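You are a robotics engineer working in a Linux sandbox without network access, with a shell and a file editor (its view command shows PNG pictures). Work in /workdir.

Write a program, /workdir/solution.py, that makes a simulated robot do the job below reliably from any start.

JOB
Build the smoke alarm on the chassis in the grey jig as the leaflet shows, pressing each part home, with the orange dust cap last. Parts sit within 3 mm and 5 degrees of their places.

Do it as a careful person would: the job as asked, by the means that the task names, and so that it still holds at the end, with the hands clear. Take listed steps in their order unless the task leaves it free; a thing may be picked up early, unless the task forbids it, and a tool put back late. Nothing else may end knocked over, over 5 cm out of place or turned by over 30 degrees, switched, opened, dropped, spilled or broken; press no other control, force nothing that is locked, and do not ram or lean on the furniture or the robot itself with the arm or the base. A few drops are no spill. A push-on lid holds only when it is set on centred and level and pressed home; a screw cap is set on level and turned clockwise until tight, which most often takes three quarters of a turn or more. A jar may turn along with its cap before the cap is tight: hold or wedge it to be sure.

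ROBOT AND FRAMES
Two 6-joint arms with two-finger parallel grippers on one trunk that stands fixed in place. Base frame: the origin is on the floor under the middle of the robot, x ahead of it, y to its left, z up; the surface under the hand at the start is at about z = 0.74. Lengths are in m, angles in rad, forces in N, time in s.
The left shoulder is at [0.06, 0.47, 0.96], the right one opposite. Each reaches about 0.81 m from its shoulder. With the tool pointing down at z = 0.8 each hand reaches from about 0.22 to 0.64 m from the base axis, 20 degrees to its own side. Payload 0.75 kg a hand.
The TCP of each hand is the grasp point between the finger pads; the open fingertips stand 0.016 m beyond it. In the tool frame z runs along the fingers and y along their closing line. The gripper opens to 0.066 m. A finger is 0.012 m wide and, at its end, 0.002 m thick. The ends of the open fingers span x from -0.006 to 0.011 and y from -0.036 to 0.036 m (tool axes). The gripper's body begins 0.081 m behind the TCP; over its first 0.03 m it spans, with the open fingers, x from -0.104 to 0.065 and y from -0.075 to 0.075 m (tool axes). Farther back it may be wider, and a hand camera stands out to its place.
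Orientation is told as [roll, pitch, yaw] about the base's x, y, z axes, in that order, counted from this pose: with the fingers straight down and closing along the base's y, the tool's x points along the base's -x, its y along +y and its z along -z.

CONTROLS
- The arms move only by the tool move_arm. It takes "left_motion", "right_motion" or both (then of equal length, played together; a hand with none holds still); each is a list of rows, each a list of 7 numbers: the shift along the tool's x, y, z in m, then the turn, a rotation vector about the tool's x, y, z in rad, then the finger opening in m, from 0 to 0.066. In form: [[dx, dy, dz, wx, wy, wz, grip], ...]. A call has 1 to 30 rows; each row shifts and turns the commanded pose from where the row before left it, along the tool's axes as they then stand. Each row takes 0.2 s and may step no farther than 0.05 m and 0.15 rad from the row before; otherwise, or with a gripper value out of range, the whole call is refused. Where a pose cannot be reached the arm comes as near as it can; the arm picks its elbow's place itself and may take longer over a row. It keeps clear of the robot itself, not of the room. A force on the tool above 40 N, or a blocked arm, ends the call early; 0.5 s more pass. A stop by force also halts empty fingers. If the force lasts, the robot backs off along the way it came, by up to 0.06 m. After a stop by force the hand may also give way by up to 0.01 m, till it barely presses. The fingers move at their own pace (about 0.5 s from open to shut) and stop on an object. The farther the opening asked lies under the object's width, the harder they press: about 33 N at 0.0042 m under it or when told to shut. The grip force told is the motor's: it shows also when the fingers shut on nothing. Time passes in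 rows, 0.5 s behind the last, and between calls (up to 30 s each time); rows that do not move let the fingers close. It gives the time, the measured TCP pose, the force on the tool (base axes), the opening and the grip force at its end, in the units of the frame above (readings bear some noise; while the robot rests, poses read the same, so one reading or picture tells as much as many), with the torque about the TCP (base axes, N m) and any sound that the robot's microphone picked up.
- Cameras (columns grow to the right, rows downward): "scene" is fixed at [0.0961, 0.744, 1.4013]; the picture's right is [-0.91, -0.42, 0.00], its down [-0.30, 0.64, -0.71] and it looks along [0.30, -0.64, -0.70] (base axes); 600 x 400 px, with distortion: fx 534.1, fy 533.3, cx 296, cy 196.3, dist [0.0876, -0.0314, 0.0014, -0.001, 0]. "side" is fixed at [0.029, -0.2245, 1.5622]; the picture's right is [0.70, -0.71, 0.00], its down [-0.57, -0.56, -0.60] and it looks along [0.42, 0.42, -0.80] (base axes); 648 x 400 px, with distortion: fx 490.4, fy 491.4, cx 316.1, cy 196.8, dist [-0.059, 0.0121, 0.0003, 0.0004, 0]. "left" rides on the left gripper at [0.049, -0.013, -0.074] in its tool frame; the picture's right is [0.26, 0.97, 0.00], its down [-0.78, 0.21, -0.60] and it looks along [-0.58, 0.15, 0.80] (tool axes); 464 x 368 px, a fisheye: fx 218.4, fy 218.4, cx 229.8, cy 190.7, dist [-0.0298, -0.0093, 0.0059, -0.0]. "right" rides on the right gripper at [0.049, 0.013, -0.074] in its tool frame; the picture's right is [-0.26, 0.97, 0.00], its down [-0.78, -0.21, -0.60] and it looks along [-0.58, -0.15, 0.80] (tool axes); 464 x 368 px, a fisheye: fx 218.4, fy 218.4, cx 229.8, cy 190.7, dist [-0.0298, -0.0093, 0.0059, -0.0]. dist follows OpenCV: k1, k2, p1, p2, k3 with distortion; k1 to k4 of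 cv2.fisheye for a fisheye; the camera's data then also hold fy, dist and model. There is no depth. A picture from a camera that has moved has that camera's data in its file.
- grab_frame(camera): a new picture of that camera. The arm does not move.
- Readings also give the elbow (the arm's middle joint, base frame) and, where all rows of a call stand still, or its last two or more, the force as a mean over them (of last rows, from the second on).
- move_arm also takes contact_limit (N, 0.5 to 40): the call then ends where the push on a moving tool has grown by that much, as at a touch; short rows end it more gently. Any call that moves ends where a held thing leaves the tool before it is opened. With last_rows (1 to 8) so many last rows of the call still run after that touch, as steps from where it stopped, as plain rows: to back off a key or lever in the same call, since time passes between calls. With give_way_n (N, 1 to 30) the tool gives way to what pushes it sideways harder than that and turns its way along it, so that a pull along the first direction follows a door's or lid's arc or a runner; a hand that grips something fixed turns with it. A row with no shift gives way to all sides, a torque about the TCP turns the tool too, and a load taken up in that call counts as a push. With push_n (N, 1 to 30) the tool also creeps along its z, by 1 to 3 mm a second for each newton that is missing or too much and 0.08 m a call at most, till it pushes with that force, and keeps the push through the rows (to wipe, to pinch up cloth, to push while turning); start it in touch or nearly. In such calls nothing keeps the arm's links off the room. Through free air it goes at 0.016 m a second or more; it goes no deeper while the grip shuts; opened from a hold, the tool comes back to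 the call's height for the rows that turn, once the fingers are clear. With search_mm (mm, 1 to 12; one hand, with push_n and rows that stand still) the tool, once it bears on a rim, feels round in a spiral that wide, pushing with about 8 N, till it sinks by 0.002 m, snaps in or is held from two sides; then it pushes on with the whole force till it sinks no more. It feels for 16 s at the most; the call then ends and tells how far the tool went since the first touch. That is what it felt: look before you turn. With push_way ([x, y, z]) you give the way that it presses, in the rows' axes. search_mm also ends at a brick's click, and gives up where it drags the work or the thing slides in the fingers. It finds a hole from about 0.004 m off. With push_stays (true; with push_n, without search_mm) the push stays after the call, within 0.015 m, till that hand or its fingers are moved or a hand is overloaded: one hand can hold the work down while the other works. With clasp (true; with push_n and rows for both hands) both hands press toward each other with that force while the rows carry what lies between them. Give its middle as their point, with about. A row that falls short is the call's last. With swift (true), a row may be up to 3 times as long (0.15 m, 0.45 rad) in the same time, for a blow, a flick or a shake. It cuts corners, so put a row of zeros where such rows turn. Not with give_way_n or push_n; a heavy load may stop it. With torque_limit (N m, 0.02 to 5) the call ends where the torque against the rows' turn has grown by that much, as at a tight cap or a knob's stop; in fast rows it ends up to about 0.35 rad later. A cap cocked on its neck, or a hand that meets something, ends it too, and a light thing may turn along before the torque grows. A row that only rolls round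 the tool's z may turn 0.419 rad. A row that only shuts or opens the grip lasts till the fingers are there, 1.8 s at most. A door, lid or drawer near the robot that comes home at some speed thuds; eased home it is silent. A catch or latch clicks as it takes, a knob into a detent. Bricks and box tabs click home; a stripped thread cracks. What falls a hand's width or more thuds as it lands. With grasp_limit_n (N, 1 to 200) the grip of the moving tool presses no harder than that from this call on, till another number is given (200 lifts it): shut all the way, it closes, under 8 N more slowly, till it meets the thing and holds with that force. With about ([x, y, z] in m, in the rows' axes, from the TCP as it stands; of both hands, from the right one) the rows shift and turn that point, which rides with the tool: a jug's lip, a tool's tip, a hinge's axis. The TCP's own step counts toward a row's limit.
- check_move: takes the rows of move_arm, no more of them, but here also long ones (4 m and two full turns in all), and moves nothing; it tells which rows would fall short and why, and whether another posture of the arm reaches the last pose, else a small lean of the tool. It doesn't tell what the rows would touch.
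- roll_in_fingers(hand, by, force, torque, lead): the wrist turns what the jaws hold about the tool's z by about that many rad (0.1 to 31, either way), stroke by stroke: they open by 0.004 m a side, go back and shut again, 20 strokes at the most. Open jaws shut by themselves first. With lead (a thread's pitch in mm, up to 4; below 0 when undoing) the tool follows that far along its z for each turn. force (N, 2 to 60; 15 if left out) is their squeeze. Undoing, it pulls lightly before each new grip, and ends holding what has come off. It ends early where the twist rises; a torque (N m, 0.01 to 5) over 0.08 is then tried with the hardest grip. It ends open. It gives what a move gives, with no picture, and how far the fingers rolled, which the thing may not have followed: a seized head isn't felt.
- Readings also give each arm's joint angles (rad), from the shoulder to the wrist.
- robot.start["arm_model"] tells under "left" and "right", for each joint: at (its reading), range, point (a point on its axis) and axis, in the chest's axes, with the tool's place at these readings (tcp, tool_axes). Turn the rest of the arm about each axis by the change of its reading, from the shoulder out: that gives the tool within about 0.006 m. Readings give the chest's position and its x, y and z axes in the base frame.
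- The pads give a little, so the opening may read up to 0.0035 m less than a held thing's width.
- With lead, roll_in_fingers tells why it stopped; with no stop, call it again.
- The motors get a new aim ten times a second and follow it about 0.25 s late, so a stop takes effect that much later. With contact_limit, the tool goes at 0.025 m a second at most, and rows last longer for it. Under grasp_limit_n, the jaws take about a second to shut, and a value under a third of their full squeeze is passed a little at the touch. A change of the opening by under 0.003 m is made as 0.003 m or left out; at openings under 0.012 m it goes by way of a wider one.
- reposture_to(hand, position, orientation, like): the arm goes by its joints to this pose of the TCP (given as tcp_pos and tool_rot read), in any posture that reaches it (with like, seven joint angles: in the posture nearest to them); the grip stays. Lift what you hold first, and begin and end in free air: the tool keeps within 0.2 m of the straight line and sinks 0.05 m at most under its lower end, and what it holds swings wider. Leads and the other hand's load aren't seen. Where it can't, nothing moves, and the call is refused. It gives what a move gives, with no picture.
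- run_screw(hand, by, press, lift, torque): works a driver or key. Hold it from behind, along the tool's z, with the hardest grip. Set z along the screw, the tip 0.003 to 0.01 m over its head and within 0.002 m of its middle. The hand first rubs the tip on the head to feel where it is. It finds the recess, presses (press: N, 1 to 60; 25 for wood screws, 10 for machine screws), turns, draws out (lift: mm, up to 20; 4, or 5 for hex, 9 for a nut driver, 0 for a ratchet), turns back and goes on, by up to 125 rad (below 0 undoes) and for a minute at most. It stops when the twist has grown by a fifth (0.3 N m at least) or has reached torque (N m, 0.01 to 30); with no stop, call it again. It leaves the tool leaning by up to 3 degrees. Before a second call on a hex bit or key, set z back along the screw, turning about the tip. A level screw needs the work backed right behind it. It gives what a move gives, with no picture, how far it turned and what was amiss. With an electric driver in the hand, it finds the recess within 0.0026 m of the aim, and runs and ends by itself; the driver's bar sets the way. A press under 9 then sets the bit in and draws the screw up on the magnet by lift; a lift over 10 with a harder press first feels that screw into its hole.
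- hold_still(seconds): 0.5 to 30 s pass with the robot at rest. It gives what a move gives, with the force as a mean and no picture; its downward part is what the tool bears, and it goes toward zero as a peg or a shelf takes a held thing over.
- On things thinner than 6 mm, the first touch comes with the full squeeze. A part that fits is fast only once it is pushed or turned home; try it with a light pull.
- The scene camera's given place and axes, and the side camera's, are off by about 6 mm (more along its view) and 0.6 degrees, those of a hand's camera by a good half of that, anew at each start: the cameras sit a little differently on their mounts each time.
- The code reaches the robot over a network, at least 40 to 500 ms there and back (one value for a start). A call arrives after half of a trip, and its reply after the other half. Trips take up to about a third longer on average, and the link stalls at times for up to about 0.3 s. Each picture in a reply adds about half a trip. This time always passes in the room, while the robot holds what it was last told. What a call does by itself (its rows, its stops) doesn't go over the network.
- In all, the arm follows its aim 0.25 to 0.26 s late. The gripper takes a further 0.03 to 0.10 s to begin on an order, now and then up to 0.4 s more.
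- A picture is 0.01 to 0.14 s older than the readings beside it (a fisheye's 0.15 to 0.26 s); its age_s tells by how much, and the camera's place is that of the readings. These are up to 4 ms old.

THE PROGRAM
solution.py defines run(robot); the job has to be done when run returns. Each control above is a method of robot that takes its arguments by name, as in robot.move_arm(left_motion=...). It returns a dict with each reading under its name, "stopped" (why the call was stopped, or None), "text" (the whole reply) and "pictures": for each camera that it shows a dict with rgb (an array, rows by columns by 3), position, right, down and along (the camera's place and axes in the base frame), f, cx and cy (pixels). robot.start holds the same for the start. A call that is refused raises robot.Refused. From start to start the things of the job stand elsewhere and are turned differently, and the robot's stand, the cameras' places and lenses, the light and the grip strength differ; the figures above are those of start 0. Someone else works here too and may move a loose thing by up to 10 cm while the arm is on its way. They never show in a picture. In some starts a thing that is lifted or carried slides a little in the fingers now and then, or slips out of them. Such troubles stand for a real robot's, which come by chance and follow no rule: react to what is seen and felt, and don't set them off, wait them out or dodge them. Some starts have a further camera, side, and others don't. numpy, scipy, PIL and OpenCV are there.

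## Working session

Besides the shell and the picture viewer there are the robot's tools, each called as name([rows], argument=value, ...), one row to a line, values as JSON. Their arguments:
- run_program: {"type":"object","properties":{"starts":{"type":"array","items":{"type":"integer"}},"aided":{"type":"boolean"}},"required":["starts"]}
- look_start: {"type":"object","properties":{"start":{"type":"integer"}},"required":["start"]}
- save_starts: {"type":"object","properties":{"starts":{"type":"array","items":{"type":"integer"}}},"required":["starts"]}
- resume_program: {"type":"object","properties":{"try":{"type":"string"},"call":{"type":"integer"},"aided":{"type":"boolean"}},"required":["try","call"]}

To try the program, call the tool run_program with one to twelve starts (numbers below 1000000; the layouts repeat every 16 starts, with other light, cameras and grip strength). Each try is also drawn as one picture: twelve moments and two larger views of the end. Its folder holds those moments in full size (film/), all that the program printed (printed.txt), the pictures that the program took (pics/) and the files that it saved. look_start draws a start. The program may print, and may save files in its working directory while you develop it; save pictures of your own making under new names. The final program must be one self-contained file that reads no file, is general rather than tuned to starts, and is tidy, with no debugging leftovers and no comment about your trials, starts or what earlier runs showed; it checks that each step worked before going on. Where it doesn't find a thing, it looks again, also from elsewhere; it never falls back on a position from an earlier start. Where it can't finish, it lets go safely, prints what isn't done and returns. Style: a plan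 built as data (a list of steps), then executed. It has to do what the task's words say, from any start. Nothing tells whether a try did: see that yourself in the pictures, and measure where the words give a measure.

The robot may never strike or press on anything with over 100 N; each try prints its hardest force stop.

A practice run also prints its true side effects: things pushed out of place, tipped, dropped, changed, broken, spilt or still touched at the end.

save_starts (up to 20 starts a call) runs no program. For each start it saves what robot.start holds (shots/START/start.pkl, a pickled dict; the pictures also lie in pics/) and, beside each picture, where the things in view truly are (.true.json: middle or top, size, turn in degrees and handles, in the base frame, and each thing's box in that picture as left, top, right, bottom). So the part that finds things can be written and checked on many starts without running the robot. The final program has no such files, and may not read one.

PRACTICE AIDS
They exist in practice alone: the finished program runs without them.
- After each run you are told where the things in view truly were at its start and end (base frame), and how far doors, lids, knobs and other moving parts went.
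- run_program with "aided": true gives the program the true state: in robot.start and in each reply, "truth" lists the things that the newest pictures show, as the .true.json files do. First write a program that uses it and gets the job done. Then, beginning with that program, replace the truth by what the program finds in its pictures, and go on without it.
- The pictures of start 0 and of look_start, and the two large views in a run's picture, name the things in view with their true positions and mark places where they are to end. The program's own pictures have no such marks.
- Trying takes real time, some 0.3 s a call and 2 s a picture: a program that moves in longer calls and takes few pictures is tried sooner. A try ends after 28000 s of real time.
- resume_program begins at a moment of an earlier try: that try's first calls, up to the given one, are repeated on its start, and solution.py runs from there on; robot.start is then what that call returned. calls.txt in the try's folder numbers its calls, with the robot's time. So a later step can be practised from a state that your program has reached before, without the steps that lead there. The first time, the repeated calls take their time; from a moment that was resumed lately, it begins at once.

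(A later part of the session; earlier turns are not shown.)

```bash
cd /workdir && ls && wc -l src/* && cat build.py && cat x0.py
```

```text
build.py
cal.py
cam.py
dev.py
ex1.py
ex2.py
ex3.py
ex4.py
explore_base.py
fT.pkl
ffit.py
ffit2.py
fits
fp.json
fz.py
geo.py
kin.py
lay.py
models0.py
models1.py
mont.py
o1.txt
o2.txt
obs.pkl
obs.py
par_board.json
par_chassis.json
par_cover.json
pics
pv.py
ren.py
runs
sheet.py
shots
show.py
solution.py
src
start0
sv.py
t1.py
t10.py
t11.py
t12.py
t13.py
t14.py
t15.py
t16.py
t17.py
t18.py
t19.py
t2.py
t20.py
t3.py
t4.py
t5.py
t6.py
t7.py
t8.py
t9.py
tg.sh
tr.py
trace.txt
v
x0.py
x1.py
x2.py
x3.py
  152 src/a_geometry.py
  389 src/b_vision.py
  171 src/c_models.py
  214 src/d_world.py
  226 src/e_hand.py
  143 src/f_planner.py
  122 src/g_survey.py
   93 src/h_bench.py
  152 src/i_scout.py
  327 src/j_fitter.py
 1989 total
"python build.py [final | experiment.py]"
import glob,sys,re
final=sys.argv[1:]==['final']
out=[]
for f in sorted(glob.glob('/workdir/src/?_*.py')):
    L=[l for l in open(f) if not(l.startswith('from ') and l.rstrip().endswith('# dev')) and not(final and l.rstrip().endswith('# dev'))]
    out.append(''.join(L).strip('\n'))
if not final:
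    out.append(open('/workdir/dev.py').read())
    for f in sys.argv[1:]: out.append(open(f).read())
open('/workdir/solution.py','w').write('\n\n\n'.join(out).rstrip('\n')+'\n')
NAMES={BOARD:'small circuit board',SENSOR:'yellow light sensor',EMITTER:'blue light emitter',CELL:'lithium cell',HORN:'brass horn',CHAMBER:'smoke chamber',SCREEN:'insect screen',PIPE:'red light pipe',PLUNGER:'test plunger',COVER:'alarm cover',CAP:'orange dust cap',CHASSIS:'alarm chassis'}
class Spy:
    "keeps the truth that comes with replies"
    def __init__(s,robot): s.r=robot; s.start=robot.start; s.truth={}; s.note(robot.start); s.Refused=robot.Refused
    def note(s,r):
        for t in r.get('truth') or []: s.truth[t['name']]=t
        return r
    def __getattr__(s,k): return lambda **kw: s.note(getattr(s.r,k)(**kw))
NAMES[HOLDER]='pink parts holder'; NAMES[REST]='pink board rest'
def trace_truth(job,part):
    T=job.hands[0].robot.truth; t=T.get(NAMES[part.kind]); c=T.get('alarm chassis')
    if not(t and c): return trace('est',part.name,(part.middle-TABLE*UP)/MM,part.pose[:3,2])
    off=job.base.pose[:3,3]-c['centre']; off[2]=0
    trace('TRUTH',part.name,(np.array(t['centre'])-TABLE*UP)/MM,t['yaw'],t['tilt'],'est-truth',(part.middle-off-t['centre'])/MM,'z axis',part.pose[:3,2])
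def trace_survey(job,views):
    pack=lambda v:dict(side=v.hand.side,rgb=v.rgb,joints=v.joints,gap=OPEN,stated=v.stated); R=job.hands[0].robot
    pickle.dump(dict(start={k:v for k,v in R.start.items() if k!='truth'},views=[pack(v) for v in views],extra=[],hands={h.side:(h.errors,h.mount,h.fingers.pose) for h in job.hands},cov=job.belief.covariance,base=job.base.pose,truth=R.truth),open('survey.pkl','wb'))
def dev_plan(job,plan): return plan
```

```bash
cd /workdir && cat src/j_fitter.py
```

```text
from i_scout import *  # dev

# ---------------------------------------------------------------- the plan


@dataclass
class Step:
    """One part to fit, with its lengths in mm.

    The seat is in the carrier's frame. The part meets its socket `travel` above the seat and is above
    all that it goes over from `clear` on. It is pressed at `top`, by fingertips `straddle` apart.
    """
    kind: Kind
    carrier: Kind
    seat: tuple
    travel: float
    clear: float
    top: tuple
    straddle: float = 0
    lying: bool = False
    pressed_in_hand: bool = True

    def __post_init__(self):
        self.seat = frame(rx(-np.pi / 2 * self.lying), np.array(self.seat) * MM)
        self.travel, self.clear, self.straddle = self.travel * MM, self.clear * MM, self.straddle * MM
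        self.top = np.array(self.top) * MM


PLAN = [
    Step(BOARD, CHASSIS, (0, 0, 20.6), travel=9, clear=9, top=(0, 0, 5.5), pressed_in_hand=False),
    Step(SENSOR, BOARD, (0, -6.74, 1.6), travel=4, clear=4, top=(0, 0, 16)),
    Step(EMITTER, BOARD, (0, 6.74, 1.6), travel=4, clear=14, top=(0, 0, 16)),
    Step(CELL, BOARD, (-30.2, 0, 10.7), travel=9, clear=12, top=(0, -8, 0), lying=True),
    Step(HORN, BOARD, (30.3, 0, 1.6), travel=4, clear=4, top=(0, 0, 14)),
    Step(CHAMBER, BOARD, (0, 0, 1.6), travel=4, clear=17, top=(0, 0, 25.7)),
    Step(SCREEN, CHAMBER, (0, 0, 1.6), travel=24.5, clear=24.5, top=(0, 0, 19), straddle=34.5),
    Step(PIPE, CHASSIS, (19.55, -33.85, 17.9), travel=11.5, clear=11.5, top=(0, 0, 31)),
    Step(PLUNGER, CHASSIS, (-19.55, -33.85, 17.9), travel=11.5, clear=11.5, top=(0, 0, 32)),
    Step(COVER, CHASSIS, (0, 0, 17.4), travel=7, clear=33, top=(0, 0, 49)),
    Step(CAP, COVER, (0, 0, 30), travel=19, clear=19, top=(0, 0, 20.8)),
]

# ---------------------------------------------------------------- taking parts and fitting them

SLIDE = spread([MM, 0.15 * MM, MM], [1, 4, 1])
AIMS = np.array([(0, 0), (0, 0), (0.9, 0), (-0.9, 0), (0, 0.9), (0, -0.9)]) * MM


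class Fitter(Scout):
    def __init__(self, robot):
        super().__init__(robot, [step.kind for step in PLAN])
        self.shunned, self.pressed = [], False

    def seat(self, step):
        return self.things[step.carrier].pose @ step.seat

    def offset(self, step):
        """The part's shift from its seat in the base's axes, and the angle between them."""
        pose, seat = self.things[step.kind].world_pose(), self.seat(step)
        angle = angle_between(pose[:3, 2], seat[:3, 2]) if step.kind.round else norm(logm(pose[:3, :3] @ seat[:3, :3].T))
        return pose[:3, 3] - seat[:3, 3], angle

    def sits(self, step, slack=1.0):
        """Whether the part is in its socket, though perhaps not yet home."""
        if self.things[step.kind].pose is None:
            return False
        shift, angle = self.offset(step)
        return norm(shift[:2]) < 2.5 * MM * slack and abs(shift[2]) < 5 * MM * slack and angle < 8 * DEG * slack

    # Taking and setting down

    def pick(self, part, transfer):
        hand, pinch = transfer.hand, transfer.pinch

        def aim(height=0.0):
            return raised(part.pose @ transfer.grasp, height)

        def watch():
            if not hand.look().observe(part, self.near(part.middle)):
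                raise Setback(f"the {part.name} is not where it was")

        hand.grip = pinch.opening
        top = apply(part.pose, part.kind.points)[:, 2].max() - aim()[2, 3]
        self.travel(hand, aim(top + 0.025))
        watch()
        hand.steer(aim(top + 0.006))
        watch()
        self.shunned.append(aim())
        hand.arrive(aim(), 1.2 * MM)
        hand.look().observe(part, self.near(part.middle))
        hand.arrive(aim(), 1.2 * MM)
        hand.set_grip(0)
        trace("gripped", hand.gap / MM, "hand in part", (inv(part.pose) @ hand.pose())[:3, 3] / MM, (aim()[:3, 3] - hand.pose()[:3, 3]) / MM, "lean", lean_of(hand.pose()) / DEG)  # dev
        hand.pinch = pinch
        if not hand.grips():
            raise Setback(f"the fingers missed the {part.name}")
        hand.take(part)
        hand.look().observe(part, self.near(hand.pose()[:3, 3]))
        hand.go(raised(hand.pose(), 0.03), stride=0.01)
        self.check_hold(hand, hand.look(), anew=True)
        self.shunned.pop()

    def check_hold(self, hand, view, anew=False):
        """Makes sure that the part is still in the fingers, and follows it if it has slid."""
        part, others = hand.held, self.near(hand.pose()[:3, 3])
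        if not hand.grips():
            raise Setback(f"the {part.name} has left the fingers")
        for slide in hand.in_camera(SLIDE), hand.in_camera(12 * SLIDE):
            fit = view.match(part, others, slide)
            if fit.score >= 0.35:
                before, after = (view.lens.project(apply(T, part.kind.points)) for T in (part.pose, fit.pose))
                slid = np.median(norm(after - before)) > 1.6
                if slid:
                    self.belief.widen(part, slide)
                if slid or anew:
                    view.accept(part, fit)
                trace("in hand", "SLID" * int(slid), np.median(norm(after - before)), apply(hand.in_hand(), hand.pinch.point) / MM, hand.in_hand()[:3, 2], hand.gap / MM)  # dev
                return
        raise Setback(f"the {part.name} has turned in the fingers")

    def release(self, hand):
        part = hand.held
        hand.let_go(spread(MM, 2))
        hand.set_grip(hand.pinch.width + RELEASE)
        top = apply(part.pose, part.kind.points)[:, 2].max()
        hand.go(raised(hand.pose(), max(top - hand.pose()[2, 3], 0) + 0.02), stride=0.008, free=False)

    def put_down(self, hand, stops):
        """Sets the held part down at the easiest of the stops."""
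        stops = np.concatenate([hand.held.kind.alike(stop) for stop in stops])
        cost = posture_cost(hand, hand.pose_for(stops), self.relief(), hand.pinch.width + RELEASE)
        if not cost.min() < 50:
            raise Setback(f"there is no place for the {hand.held.name}")
        stop = stops[cost.argmin()]
        self.travel(hand, raised(hand.pose_for(stop), 0.02))
        with contextlib.suppress(Setback):
            self.check_hold(hand, hand.look())
        hand.go(raised(hand.pose_for(stop), 0.006), stride=0.008)
        hand.steer(raised(hand.pose_for(stop), -MM), hand.in_hand()[:3, 3], free=False)
        self.release(hand)

    def stops(self, part, downs):
        """Poses on free patches of the table where the part could be taken anew."""
        kind, room = part.kind, int(part.kind.radius / MM)
        bare = cv2.erode(self.open_table.astype(np.uint8), disc(room / 4 + 6)) > 0
        spots = GRID[::6, ::6][bare[::6, ::6]]
        spots = spots[(np.abs(spots - (0.42, self.base.middle[1], TABLE)) < (0.16, 0.24, 1)).all(1)]
        spots = spots[self.relief(part).height(spots, room + 18) < TABLE + MM]
        chosen = list(spots[np.argsort(norm(spots - (0.33, 0, TABLE)))[:1]])
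        while 0 < len(chosen) < min(9, len(spots)):
            chosen.append(spots[norm(spots[:, None] - chosen).min(1).argmax()])
        return [kind.resting(np.array(down), yaw, spot) for spot in chosen for down in set(map(tuple, downs))
                for yaw in ([0] if kind.round and down[2] else np.arange(0, 360, 22.5) * DEG)]

    def fetch(self, step):
        """Picks the part up, and sets it down again at a stop if it cannot go in as it is held."""
        part = self.things[step.kind]
        stops = self.stops(part, [part.nearest_rest()[0], part.kind.rests[0], STANDING])
        transfer = plan_transfer(self.hands, part, self.seat(step), stops, self.relief(part), self.shunned)
        if transfer is None:
            raise Setback(f"no hand can take the {part.name}")
        self.pick(part, transfer)
        if transfer.stop is not None:
            self.put_down(transfer.hand, [transfer.stop])

    # Fitting

    def insert(self, hand, step):
        """Lowers the held part into its socket, trying about the spot if it lands on the rim, and lets go."""
        seats = step.kind.alike(self.seat(step))
        cost = fitting_cost(hand, hand.pose_for(seats), self.relief(), hand.pinch)
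        trace("fitting cost", cost.min(), "lean", lean_of(hand.pose_for(seats[cost.argmin()])) / DEG)  # dev
        if not cost.min() < 100:
            raise Setback(f"the {step.kind.name} cannot go in as it is held")
        spin = inv(self.seat(step)) @ seats[cost.argmin()]

        def aim(height, aside=(0, 0)):
            return shifted(hand.pose_for(self.seat(step) @ spin), (*aside, height))

        def foot():
            return hand.in_hand()[:3, 3]

        def watch():
            view = hand.look()
            self.observe_alarm(view, self.base.middle)
            self.check_hold(hand, view)
            trace("OFFSET", self.offset(step)[0] / MM, self.offset(step)[1] / DEG, hand.snapped)  # dev
            return self.offset(step)

        self.travel(hand, aim(step.clear + 0.02))
        watch()
        hand.steer(aim(step.clear + 0.007), foot())
        watch()
        for aside in AIMS:
            height = step.travel + 3.5 * MM
            for _ in range(6):
                hand.steer(aim(height, aside), foot())
                shift, angle = watch()
                if norm(shift[:2] - aside) < 0.4 * MM and shift[2] < step.travel + 4 * MM and angle < 1.5 * DEG:
                    break
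                height = np.clip(shift[2], step.travel + 1.5 * MM, step.travel + 2.5 * MM) - 0.2 * MM
            trace("DESCEND", aside / MM)  # dev
            hand.nudge(aim(step.travel - 3.5 * MM, aside), foot(), free=False)
            shift, _ = watch()
            if shift[2] < max(step.travel - 1.5 * MM, 5.5 * MM):
                hand.nudge(raised(hand.pose(), -shift[2] - 2 * MM), foot(), free=False)
                for force in (10, 22) if step.pressed_in_hand else (4,):
                    if not hand.snapped:
                        hand.press(force, foot())
                shift, _ = watch()
                if hand.snapped or shift[2] < (3 * MM if step.travel < 5 * MM else step.travel - 3 * MM):
                    self.pressed = False
                    return self.release(hand)
            hand.nudge(raised(hand.pose(), step.travel + 4 * MM - shift[2]), foot(), free=False)
            watch()
        raise Setback(f"the {step.kind.name} does not go in")

    def press_home(self, step):
        """Presses on the part with the fingertips, harder and harder until it snaps."""
        part = self.things[step.kind]
        spin, lean = np.meshgrid(np.arange(0, 360, 15) * DEG, np.arange(-30, 31, 5) * DEG)
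        poses = frame(rz(spin) @ ry(lean) @ DOWN, apply(part.pose, step.top) + 2 * MM * UP).reshape(-1, 4, 4)
        relief = self.relief(part)
        cost = np.array([posture_cost(hand, poses, relief, step.straddle) + 3 * (lean.ravel() / 0.3) ** 2
                         + 0.2 * norm(hand.solve(poses)[0] - hand.joints) for hand in self.hands])
        index, best = np.unravel_index(cost.argmin(), cost.shape)
        hand = self.hands[index]

        def aim(height):
            return frame(poses[best, :3, :3], apply(part.pose, step.top) + height * UP)

        hand.grip = step.straddle
        self.travel(hand, aim(0.016))
        self.observe_alarm(hand.look(), self.base.middle)
        hand.arrive(aim(0.008), 0.8 * MM)
        hand.nudge(aim(-0.002), free=False)
        self.pressed = True
        for force in (14, 22, 30):
            if not hand.snapped:
                hand.press(force)
                trace("tip at", (hand.pose()[:3, 3] - aim(0)[:3, 3]) / MM, hand.snapped)  # dev
        hand.go(raised(hand.pose(), 0.03), stride=0.01, free=False)

    def settle(self, step):
        """Notes the part as fast, and takes its exact place if others go on it."""
        part, seats = self.things[step.kind], step.kind.alike(self.seat(step))
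        part.fitted = True
        part.tie(self.things[step.carrier], seats[0], spread([0.6 * MM, 0.6 * MM, 0.2 * MM], [0.2, 0.2, 1.5]))

    def recover(self):
        """Gets the hands clear, and sets down what one of them still holds."""
        for hand in self.hands:
            if hand in self.parked:
                continue
            hand.set_grip(hand.grip)
            if hand.held and not hand.grips():
                hand.let_go(spread(8 * MM, 20))
            if not hand.held and hand.grip == 0 and hand.gap > 2 * MM:
                hand.set_grip(hand.gap + RELEASE)
            hand.go(raised(hand.pose(), max(TABLE + 0.07 - hand.pose()[2, 3], 0.01)), stride=0.01, free=False)
            if hand.held:
                self.put_down(hand, self.stops(hand.held, hand.held.kind.rests[:2]))

    def advance(self, step):
        """Makes the one move that the part's state calls for."""
        part = self.things[step.kind]
        if part.holder:
            return self.insert(part.holder, step)
        self.find(part)
        if self.sits(step) and not self.pressed:
            return self.press_home(step)
        if not self.is_home(step):
            for hand in self.hands:
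                hand.snapped = False
            self.fetch(step)

    def is_home(self, step):
        if self.pressed and self.sits(step): return True  # dev
        return (any(hand.snapped for hand in self.hands) and not self.things[step.kind].holder
                and self.sits(step, slack=1.6))

    def fit(self, step):
        self.shunned, self.pressed = [], False
        for hand in self.hands:
            hand.snapped = False
        self.persist(lambda: self.advance(step), lambda: self.is_home(step), 14)
        self.settle(step)
        trace("DONE", step.kind.name, [hand.snapped for hand in self.hands]); trace_truth(self, self.things[step.kind])  # dev

    def persist(self, move, done, tries):
        """Repeats a move until it has done its work, recovering from each setback."""
        reason = "it took too many moves"
        for _ in range(tries):
            try:
                move()
            except Setback as setback:
                reason = setback
                trace("SETBACK", setback)  # dev
                with contextlib.suppress(Setback):
                    self.recover()
            if done():
                return
        raise Setback(reason)

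    def withdraw(self):
        """Leaves the hands empty and clear."""
        with contextlib.suppress(Setback):
            if any(hand.held for hand in self.hands):
                self.recover()
        for hand in self.hands:
            with contextlib.suppress(Setback):
                if hand.held:
                    self.release(hand)
                self.park(hand)


def run(robot):
    robot = Spy(robot)  # dev
    fitter = Fitter(robot)
    try:
        fitter.persist(fitter.survey, lambda: fitter.open_table is not None, 3)
        for step in dev_plan(fitter, PLAN):
            fitter.fit(step)
    except Setback as reason:
        print(f"Stopped, because {reason}. Not fitted:", ", ".join(p.name for p in fitter.parts if not p.fitted))
    fitter.withdraw()
    trace_end()  # dev
```

```bash
cd /workdir && cat src/a_geometry.py src/b_vision.py
```

```text
import contextlib
import functools
import itertools
from dataclasses import dataclass, field

import cv2
import numpy as np
from scipy.spatial import ConvexHull
from scipy.spatial.transform import Rotation

cv2.setNumThreads(1)

# ---------------------------------------------------------------- geometry

MM = 1e-3
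DEG = np.pi / 180
UP = np.array([0.0, 0.0, 1.0])
DOWN = np.diag([-1.0, 1.0, -1.0])
TABLE = 0.74
OPEN = 0.066


def turn(axis, angle):
    """Rotation about one coordinate axis; takes arrays of angles too."""
    angle = np.asarray(angle, float)
    i, j = (axis + 1) % 3, (axis + 2) % 3
    R = np.zeros(angle.shape + (3, 3))
    R[..., axis, axis] = 1
    R[..., i, i] = R[..., j, j] = np.cos(angle)
    R[..., j, i] = np.sin(angle)
    R[..., i, j] = -np.sin(angle)
    return R


def rx(angle):
    return turn(0, angle)


def ry(angle):
    return turn(1, angle)


def rz(angle):
    return turn(2, angle)


def expm(vector):
    return cv2.Rodrigues(np.asarray(vector, float))[0]


def logm(R):
    return Rotation.from_matrix(R).as_rotvec()


def norm(vector):
    return np.linalg.norm(vector, axis=-1)


def angle_between(a, b):
    return np.arctan2(norm(np.cross(a, b)), np.dot(a, b))


def swing(a, b):
    """The smallest rotation that takes direction a to direction b."""
    axis = np.cross(a, b)
    if norm(axis) < 1e-9:
        axis = np.cross(a, [0.6, 0.48, 0.64])
    return expm(axis / norm(axis) * angle_between(a, b))


def frame(R=np.eye(3), p=(0, 0, 0)):
    R, p = np.asarray(R), np.asarray(p)
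    T = np.zeros(np.broadcast_shapes(R.shape[:-2], p.shape[:-1]) + (4, 4))
    T[..., :3, :3], T[..., :3, 3], T[..., 3, 3] = R, p, 1
    return T


def inv(T):
    return frame(T[:3, :3].T, -T[:3, :3].T @ T[:3, 3])


def apply(T, points):
    return np.asarray(points) @ T[:3, :3].T + T[:3, 3]


def shifted(T, by):
    return frame(p=by) @ T


def raised(T, by):
    return shifted(T, by * UP)


def moved(T, step, pivot):
    """T after a step of three shifts and three turns about the pivot."""
    R = expm(step[3:])
    return frame(R, pivot + step[:3] - R @ pivot) @ T


def step_to(T, origin, pivot):
    """The step about the pivot that takes origin to T."""
    D = T @ inv(origin)
    return np.r_[apply(D, pivot) - pivot, logm(D[:3, :3])]


def spread(metres, degrees):
    """Covariance of a pose from one or three deviations of place and of turn."""
    return np.diag(np.r_[np.ones(3) * metres, np.ones(3) * degrees * DEG] ** 2)


# ---------------------------------------------------------------- kinematics

SIDE = {"left": -1, "right": 1}
UPPER_ARM = np.array([0.05955, 0.0, 0.3])
FOREARM = 0.3
WRIST_TO_TCP = 0.1997
WRIST_AXES = np.array([[0.0, 0, 1], [0, 1, 0], [-1, 0, 0]])


def shoulder(side):
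    return np.array([0.06, -SIDE[side] * 0.47, 0.96])


def forward(side, q):
    """The TCP for joint angles: waist, shoulder, elbow, forearm, wrist, roll."""
    upper = rz(q[0]) @ ry(q[1])
    fore = upper @ ry(q[2] - np.pi / 2)
    R = fore @ rx(q[3]) @ ry(q[4]) @ rx(q[5]) @ WRIST_AXES
    return frame(R, shoulder(side) + upper @ UPPER_ARM + FOREARM * fore[:, 0] + WRIST_TO_TCP * R[:, 2])


def inverse(side, T, longest=1.0):
    """Joint angles for one or many TCP poses, and the wrist's distance from the shoulder."""
    wrist = T[..., :3, 3] - WRIST_TO_TCP * T[..., :3, 2] - shoulder(side)
    reach, upper, crook = np.minimum(norm(wrist), longest), norm(UPPER_ARM), np.arctan2(UPPER_ARM[0], UPPER_ARM[2])
    lift = np.arccos(np.clip((upper ** 2 + reach ** 2 - FOREARM ** 2) / (2 * upper * reach), -1, 1))
    bend = np.arccos(np.clip((upper ** 2 + FOREARM ** 2 - reach ** 2) / (2 * upper * FOREARM), -1, 1))
    waist = np.arctan2(wrist[..., 1], wrist[..., 0])
    pitch = np.arccos(wrist[..., 2] / norm(wrist)) - lift - crook
    elbow = np.pi - bend + crook
    M = np.swapaxes(rz(waist) @ ry(pitch + elbow - np.pi / 2), -1, -2) @ T[..., :3, :3] @ WRIST_AXES.T
    return np.stack([waist, pitch, elbow, np.arctan2(M[..., 1, 0], -M[..., 2, 0]),
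                     np.arccos(np.clip(M[..., 0, 0], -1, 1)), np.arctan2(M[..., 0, 1], M[..., 0, 2])], -1), reach


def jacobian(pose_at, at, pivot):
    """Steps about the pivot for a unit change of each argument of pose_at."""
    base, columns = inv(pose_at(at)), []
    for nudge in np.eye(len(at)) * 1e-6:
        D = pose_at(at + nudge) @ base
        columns.append(np.r_[apply(D, pivot) - pivot, D[2, 1], D[0, 2], D[1, 0]] / 1e-6)
    return np.array(columns).T
from a_geometry import *  # dev

# ---------------------------------------------------------------- cameras and drawing


class Lens:
    """Projection of one camera."""

    def __init__(self, picture):
        self.fisheye = picture.get("model") == "fisheye"
        self.focal = np.array([picture["f"], picture.get("fy", picture["f"])])
        self.centre = np.array([picture["cx"], picture["cy"]])
        self.k = np.r_[picture.get("dist", []), np.zeros(5)]
        self.size = picture["rgb"].shape[1::-1]
        self.grids = {}
        self.clear = self.rays(1)[2] > (np.cos(1.07) if self.fisheye else 0)

    def distort(self, xy):
        k, x, y = self.k, xy[..., 0], xy[..., 1]
        r2 = np.minimum(x * x + y * y, 3 if self.fisheye else 1)
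        if self.fisheye:
            return xy * (1 + r2 * (k[0] + r2 * (k[1] + r2 * (k[2] + r2 * k[3]))))[..., None]
        scale = 1 + r2 * (k[0] + r2 * (k[1] + r2 * k[4]))
        return np.stack([x * scale + 2 * k[2] * x * y + k[3] * (r2 + 2 * x * x),
                         y * scale + 2 * k[3] * x * y + k[2] * (r2 + 2 * y * y)], -1)

    def project(self, X):
        r = norm(X[..., :2]) + 1e-12
        scale = np.arctan2(r, X[..., 2]) / r if self.fisheye else 1 / np.maximum(X[..., 2], 1e-3)
        return self.centre + self.focal * self.distort(X[..., :2] * scale[..., None])

    def unproject(self, pixels):
        xy = seen = (pixels - self.centre) / self.focal
        for _ in range(6):
            xy = xy + seen - self.distort(xy)
        r = norm(xy)[..., None] + 1e-12
        angle = r if self.fisheye else np.arctan(r)
        return np.concatenate([xy / r * np.sin(angle), np.cos(angle)], -1)

    def rays(self, fine):
        """Ray directions, fine by fine to a pixel."""
        if fine not in self.grids:
            grid = np.meshgrid(*[(np.arange(n * fine) + 0.5) / fine - 0.5 for n in self.size])
            self.grids[fine] = np.ascontiguousarray(self.unproject(np.stack(grid, -1)).transpose(2, 0, 1), np.float32)
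        return self.grids[fine]

    def window(self, X, margin, within=None):
        """Pixel box round the points, or None if they are out of view."""
        x0, y0, x1, y1 = within or (0, 0, *self.size)
        pixels = self.project(X)
        low = np.floor(pixels.min(0) - margin).astype(int)
        high = np.ceil(pixels.max(0) + margin + 1).astype(int)
        box = max(low[0], x0), max(low[1], y0), min(high[0], x1), min(high[1], y1)
        return box if box[2] > box[0] and box[3] > box[1] else None

    def flow(self, X, pivot):
        """Pixel motion of points for each part of a step about the pivot."""
        pixels = self.project(X)
        shift = np.stack([(self.project(X + 1e-5 * axis) - pixels) / 1e-5 for axis in np.eye(3)], -1)
        return np.concatenate([shift, np.cross((X - pivot)[:, None], shift)], -1)


class Convex:
    """A convex solid from its corners in mm."""

    def __init__(self, corners, colour):
        corners = np.array(corners, float) * MM
        planes = ConvexHull(corners).equations
        planes = planes[np.unique(planes.round(4) + 0.0, axis=0, return_index=True)[1]]
        self.normals, self.offsets = planes[:, :3].astype(np.float32), -planes[:, 3]
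        self.colours = [colour] * len(planes)
        self.points = np.unique(((corners[:, None] + corners) / 2).reshape(-1, 3), axis=0)

    def hits(self, eye, rays):
        gap = (self.offsets - self.normals @ eye).astype(np.float32)
        front = np.flatnonzero(gap < 0)
        if len(front):
            nearness = self.normals @ rays / gap[:, None]
            entry = nearness[front].min(0)
            hit = np.flatnonzero(entry > np.maximum(nearness[gap >= 0].max(0), 0))
            face = front[nearness[:, hit][front].argmin(0)]
            yield hit, 1 / entry[hit], face, self.normals[face].T


class Lathe:
    """A profile of (r, z) in mm turned about z, solid on its left, with one colour a segment."""

    def __init__(self, profile, colours, at=(0, 0, 0), R=np.eye(3), holes=(), arc=None):
        self.profile = np.array(profile, np.float32) * MM
        self.colours = colours if isinstance(colours, list) else [colours] * (len(profile) - 1)
        self.at, self.R, self.holes, self.arc = np.array(at) * MM, R, np.array(holes) * MM, arc
        angles = np.arange(16) * np.pi / 8 if arc is None else np.linspace(-arc, arc, 5)
        ring = [(r * np.cos(a), r * np.sin(a), z) for a in angles for r, z in self.profile]
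        self.points = np.unique(np.array(ring) @ R.T + self.at, axis=0)

    def hits(self, eye, rays):
        ex, ey, ez = (self.R.T @ (eye - self.at)).astype(np.float32)
        dx, dy, dz = self.R.T.astype(np.float32) @ rays
        aa, bb, cc = dx * dx + dy * dy, ex * dx + ey * dy, ex * ex + ey * ey
        for face, ((r0, z0), (r1, z1)) in enumerate(zip(self.profile, self.profile[1:])):
            if z0 == z1:
                if (ez - z0) * (r0 - r1) <= 0:
                    continue
                t = (z0 - ez) / dz
                level, low, high = cc + t * (2 * bb + t * aa), min(r0, r1) ** 2, max(r0, r1) ** 2
            else:
                slope = (r1 - r0) / (z1 - z0)
                e = r0 + slope * (ez - z0)
                a, b = aa - slope * slope * dz * dz, bb - slope * e * dz
                t = (-b - np.sign(z1 - z0) * np.sqrt(b * b - a * (cc - e * e))) / a
                level, low, high = ez + t * dz, min(z0, z1), max(z0, z1)
            hit = np.flatnonzero((t > 0) & (level >= low) & (level <= high))
            t = t[hit]
            x, y = ex + t * dx[hit], ey + t * dy[hit]
            keep = np.abs(np.arctan2(y, x)) < self.arc if self.arc else np.ones(len(hit), bool)
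            for hx, hy, radius in self.holes:
                keep &= np.hypot(x - hx, y - hy) > radius
            hit, t, x, y = hit[keep], t[keep], x[keep], y[keep]
            length = np.hypot(r1 - r0, z1 - z0)
            out = (z1 - z0) / length / (np.hypot(x, y) + 1e-9)
            normals = np.stack([x * out, y * out, np.full(len(hit), (r0 - r1) / length)])
            yield hit, t, np.full(len(hit), face), self.R @ normals


class Canvas:
    """Depth, face and shade of solids drawn into a window of a picture."""

    def __init__(self, view, window, fine, under=None):
        self.view, self.window, self.fine = view, window, fine
        shape = (window[3] - window[1]) * fine, (window[2] - window[0]) * fine
        self.depth = under.depth.copy() if under else np.full(shape, 9, np.float32)
        self.face = under.face.copy() if under else np.zeros(shape, np.int32)
        self.shade = under.shade.copy() if under else np.ones(shape, np.float32)
        self.colours = list(under.colours) if under else [(0, 0, 0)]

    def draw(self, bodies):
        """Bodies are pairs of solids and their pose in the camera's frame."""
        lens, fine, (x0, y0) = self.view.lens, self.fine, self.window[:2]
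        index = np.arange(self.depth.size).reshape(self.depth.shape)
        depth, face, shade = self.depth.ravel(), self.face.ravel(), self.shade.ravel()
        for solids, T in bodies:
            back = inv(T)
            light = back[:3, :3] @ self.view.up
            for solid in solids:
                first = len(self.colours)
                self.colours += solid.colours
                box = lens.window(apply(T, solid.points), 2, self.window)
                if box is None:
                    continue
                a, b, c, d = np.array(box) * fine
                rays = back[:3, :3].astype(np.float32) @ lens.rays(fine)[:, b:d, a:c].reshape(3, -1)
                cells = index[b - y0 * fine:d - y0 * fine, a - x0 * fine:c - x0 * fine].ravel()
                with np.errstate(divide="ignore", invalid="ignore"):
                    for hit, t, faces, normals in solid.hits(back[:3, 3], rays):
                        nearer = t < depth[cells[hit]]
                        at = cells[hit][nearer]
                        depth[at], face[at] = t[nearer], first + faces[nearer]
                        shade[at] = np.maximum(0.62 + 0.38 * light @ normals[:, nearer], 0.4)
        return self

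    def crop(self, image):
        x0, y0, x1, y1 = self.window
        return image[y0:y1, x0:x1]

    def sample(self, layer):
        return layer[self.fine // 2::self.fine, self.fine // 2::self.fine]

    def soften(self, layer):
        """A finely drawn layer as the lens would show it."""
        if self.fine > 1:
            layer = cv2.resize(layer, None, fx=1 / self.fine, fy=1 / self.fine, interpolation=cv2.INTER_AREA)
        return blur(layer, SHARPNESS)

    def dyed(self, ground):
        """The faces' colours. A plain number stands for metal that mirrors that share of its surroundings."""
        return np.array([np.multiply(c, ground) if np.isscalar(c) else c for c in self.colours], np.float32)

    def image(self, colours):
        return self.soften(np.take(colours, self.face, axis=0) * self.shade[..., None])

    def light(self, colours):
        return self.soften(np.take(linear(colours), self.face, axis=0) * self.shade[..., None] ** GAMMA)

    def cover(self, first=1):
        return self.soften((self.face >= first).astype(np.float32))


SHARPNESS = 0.7
GAMMA = 2.2


def blur(image, sigma):
    return cv2.GaussianBlur(image, (0, 0), sigma)


def band(image, sigma):
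    return blur(image, sigma) - blur(image, 2.5 * sigma + 2.5)


def linear(image):
    return (image / 100) ** GAMMA


def contrast(light, sigma):
    """Band-passed light, scaled like grey levels. Edges stay in place however soft the lens is."""
    level = blur(light, 2.5 * sigma + 2.5)
    return (blur(light, sigma) - level) * (100 / GAMMA) * (level + 0.02) ** (1 / GAMMA - 1)


def disc(radius):
    return cv2.getStructuringElement(cv2.MORPH_ELLIPSE, (2 * int(radius) + 1,) * 2)


def points_of(solids):
    return np.vstack([solid.points for solid in solids])


# ---------------------------------------------------------------- matching models to pictures

COARSE = (2.5, 5, 0.002)
MEDIUM = (1.2, 3, 0.02)
FINE = (0.5, 2, 0.2)


@dataclass
class Fit:
    """A model's pose in a camera's frame, what the picture tells of it, and how well it matches."""
    pose: np.ndarray
    information: np.ndarray = field(default_factory=lambda: np.zeros((6, 6)))
    edges: float = 0.0
    colour: float = 0.0
    pull: np.ndarray = None

    @property
    def score(self):
        return max(self.edges, 0) * max(self.colour, 0)


class Matcher:
    """Fits one model to a picture, with other models in front of it and behind it."""

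    def __init__(self, view, solids, middle, pose, others, margin, axis):
        self.view, self.solids, self.middle, self.axis = view, solids, middle, axis
        self.points = points_of(solids)
        window = view.lens.window(apply(pose, self.points), margin)
        self.visible = (window is not None and min(window[2] - window[0], window[3] - window[1]) > 12
                        and view.lens.clear[window[1]:window[3], window[0]:window[2]].any())
        if self.visible:
            fine = 1 if (window[2] - window[0]) * (window[3] - window[1]) > 22000 else 2
            self.behind = Canvas(view, window, fine).draw(others)
            self.first = len(self.behind.colours)
            self.real = self.behind.crop(view.rgb).astype(np.float32)
            self.light = linear(self.real)
            self.valid = self.behind.crop(view.lens.clear)
            self.inside = cv2.erode(self.valid.astype(np.uint8), np.ones((7, 7)), borderValue=0) > 0

    def drawn(self, pose):
        return Canvas(self.view, self.behind.window, self.behind.fine, self.behind).draw([(self.solids, pose)])

    def backdrop(self, cover, reach):
        """The picture with everything that is modelled painted over from its surroundings."""
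        free = (cv2.dilate(cover, disc(reach - 1)) < 0.03) & self.valid
        weight = free.astype(np.float32)
        kept = self.real * weight[..., None]
        mean = kept.sum((0, 1)) / weight.sum() if free.any() else self.real.mean((0, 1))
        sigma = 1 + 0.6 * reach
        filled = (blur(kept, sigma) + 1e-4 * mean) / (blur(weight, sigma) + 1e-4)[..., None]
        return np.where(free[..., None], self.real, filled)

    def paint(self, canvas, reach, freedom):
        """The light that the picture should show, with each face's colour adapted to it."""
        cover = canvas.cover()
        self.ground = self.backdrop(cover, reach)
        ground = self.ground * (1 - cover)[..., None]
        rest = (self.real - ground) * self.valid[..., None]
        colours = canvas.dyed(np.median(self.ground[self.valid], 0))
        image = canvas.image(colours) * self.valid[..., None]
        gain = (rest * image).sum((0, 1)) / ((image * image).sum((0, 1)) + 1e-3)
        gain = np.clip(np.clip(gain, 0.85 * gain.mean(), 1.15 * gain.mean()), 0.5, 1.7)
        self.nominal = colours = colours * gain
        image *= gain
        faces, shade = canvas.sample(canvas.face).ravel(), (canvas.sample(canvas.shade) * self.valid).ravel()
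        area = np.bincount(faces, shade * shade, len(colours))[:, None]
        for again in (True, False):
            missing = blur(rest - image, SHARPNESS).reshape(-1, 3)
            pull = np.stack([np.bincount(faces, channel * shade, len(colours)) for channel in missing.T], 1)
            change = (pull + (self.nominal - colours) / freedom) / (area + 1 / freedom)
            colours = np.clip(colours + change, 0, 400).astype(np.float32)
            colours[0] = 0
            if again:
                image = canvas.image(colours) * self.valid[..., None]
        self.adapted = colours
        light = linear(self.ground) * (1 - cover)[..., None] + canvas.light(colours)
        return np.where(self.valid[..., None], np.maximum(light, 0), self.light)

    def slide(self, pose, reach):
        """Shifts the model across the picture to where it matches best."""
        lens = self.view.lens
        window = lens.window(apply(pose, self.points), 6)
        if window is None:
            return pose, 0.0
        canvas = Canvas(self.view, window, 1).draw([(self.solids, pose)])
        shown = (canvas.face > 0) & canvas.crop(lens.clear)
        if shown.sum() < 10:
            return pose, 0.0
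        x0, y0, x1, y1 = self.behind.window
        hidden = self.behind.sample(self.behind.depth) < np.median(canvas.depth[shown]) - 0.01
        usable = cv2.erode((self.valid & ~hidden).astype(np.uint8), np.ones((5, 5)))
        if not usable.any():
            return pose, 0.0
        ground = np.median(self.real[usable > 0], 0)
        picture = np.zeros((lens.size[1] + 2 * reach, lens.size[0] + 2 * reach, 3), np.float32)
        picture[y0 + reach:y1 + reach, x0 + reach:x1 + reach] = (
            band(np.where(usable[..., None] > 0, self.real, ground), 1.0) * usable[..., None])
        picture = picture[window[1]:window[3] + 2 * reach, window[0]:window[2] + 2 * reach]
        near = cv2.dilate(shown.astype(np.float32), np.ones((7, 7)))
        model = canvas.image(canvas.dyed(ground)) + ground * (1 - canvas.cover())[..., None]
        model = band(model, 1.0) * near[..., None]
        power = (model * model).sum() + 1e-3
        energy = np.maximum(cv2.matchTemplate((picture * picture).sum(-1), near, cv2.TM_CCORR), 0)
        match = cv2.matchTemplate(picture, model, cv2.TM_CCORR) / np.sqrt(power * (energy + 0.1 * power))
        best = np.array(np.unravel_index(match.argmax(), match.shape)[::-1]) - reach
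        pixel = np.argwhere(shown).mean(0)[::-1] + window[:2]
        before, after = lens.unproject(np.array([pixel, pixel + best]))
        return shifted(pose, (after - before) * np.median(canvas.depth[shown])), float(match.max())

    def align(self, pose, expected, covariance, levels):
        """Moves the model until its edges lie on those of the picture."""
        lens, fit = self.view.lens, Fit(pose)
        corner, prior, pivot = self.behind.window[:2], np.linalg.inv(covariance), apply(expected, self.middle)
        levels, repeats = list(levels), 6
        while levels:
            sigma, reach, freedom = levels[0]
            start = pose
            canvas = self.drawn(start)
            model, real = contrast(self.paint(canvas, reach, freedom), sigma), contrast(self.light, sigma)
            gx, gy = cv2.Scharr(model, -1, 1, 0, scale=1 / 32), cv2.Scharr(model, -1, 0, 1, scale=1 / 32)
            strength = (gx * gx + gy * gy).sum(-1)
            depth, kernel = canvas.sample(canvas.depth), disc(2 + 1.3 * sigma)
            mine = canvas.sample(canvas.face) >= self.first
            own = cv2.erode(np.where(mine, depth, 9).astype(np.float32), kernel)
            other = cv2.erode(np.where(mine, 9, depth).astype(np.float32), kernel)
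            v, u = np.nonzero((own < other) & self.inside & (strength > (1 + sigma) ** -2))
            if len(u) < 12:
                return Fit(pose)
            stride = max(1, len(u) // 3000)
            v, u = v[::stride], u[::stride]
            distance = np.where(mine & (depth < own + 0.004), depth, own)[v, u]
            X = (lens.rays(1)[:, v + corner[1], u + corner[0]] * distance).T.astype(float)
            flow = lens.flow(X, pivot)
            if self.axis is not None:
                axis = start[:3, :3] @ self.axis
                flow[..., 3:] -= (flow[..., 3:] @ axis)[..., None] * axis
            J = gx[v, u][:, :, None] * flow[:, None, 0] + gy[v, u][:, :, None] * flow[:, None, 1]
            wanted = model[v, u]
            for _ in range(6):
                pixels = (lens.project(apply(pose @ inv(start), X)) - corner).astype(np.float32)
                seen = cv2.remap(real, pixels[:, :1], pixels[:, 1:], cv2.INTER_LINEAR, None, cv2.BORDER_REPLICATE)[:, 0]
                error = ((seen - wanted) ** 2).sum(1)
                noise = np.median(error) + 1
                weight = stride / (1 + error / (4 * noise + 0.5 * strength[v, u])) / (13 * noise * (1 + sigma) ** 2)
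                weighted = (J * weight[:, None, None]).reshape(-1, 6).T
                information = weighted @ J.reshape(-1, 6)
                pull = weighted @ (wanted - seen).ravel() - prior @ step_to(pose, expected, pivot)
                step = np.linalg.solve(information + prior, pull)
                pose = moved(pose, step, pivot)
                if np.abs(flow[::10] @ step).max() < 0.03:
                    break
            fit = Fit(pose, information, likeness(seen, wanted))
            if repeats and np.percentile(norm(pixels - np.c_[u, v]), 90) > 0.2 + 0.6 * sigma:
                repeats -= 1
            else:
                levels.pop(0)
        fit.colour = self.colour_match(canvas)
        return fit

    def colour_match(self, canvas):
        """How well the model's own colours explain what differs from a picture without it."""
        mine = (canvas.cover(self.first) > 0.5) & self.valid
        if not mine.any():
            return 0.0
        without = self.behind.image(self.adapted) + self.ground * (1 - self.behind.cover())[..., None]
        model = canvas.image(self.nominal) + self.ground * (1 - canvas.cover())[..., None]
        seen, wanted = (self.real - without)[mine], (model - without)[mine]
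        return likeness(seen, wanted) * min(1.0, 1.5 * np.linalg.norm(seen) / (np.linalg.norm(wanted) + 1e-6))


def likeness(a, b):
    return float((a * b).sum() / np.sqrt((a * a).sum() * (b * b).sum() + 1e-6))
```

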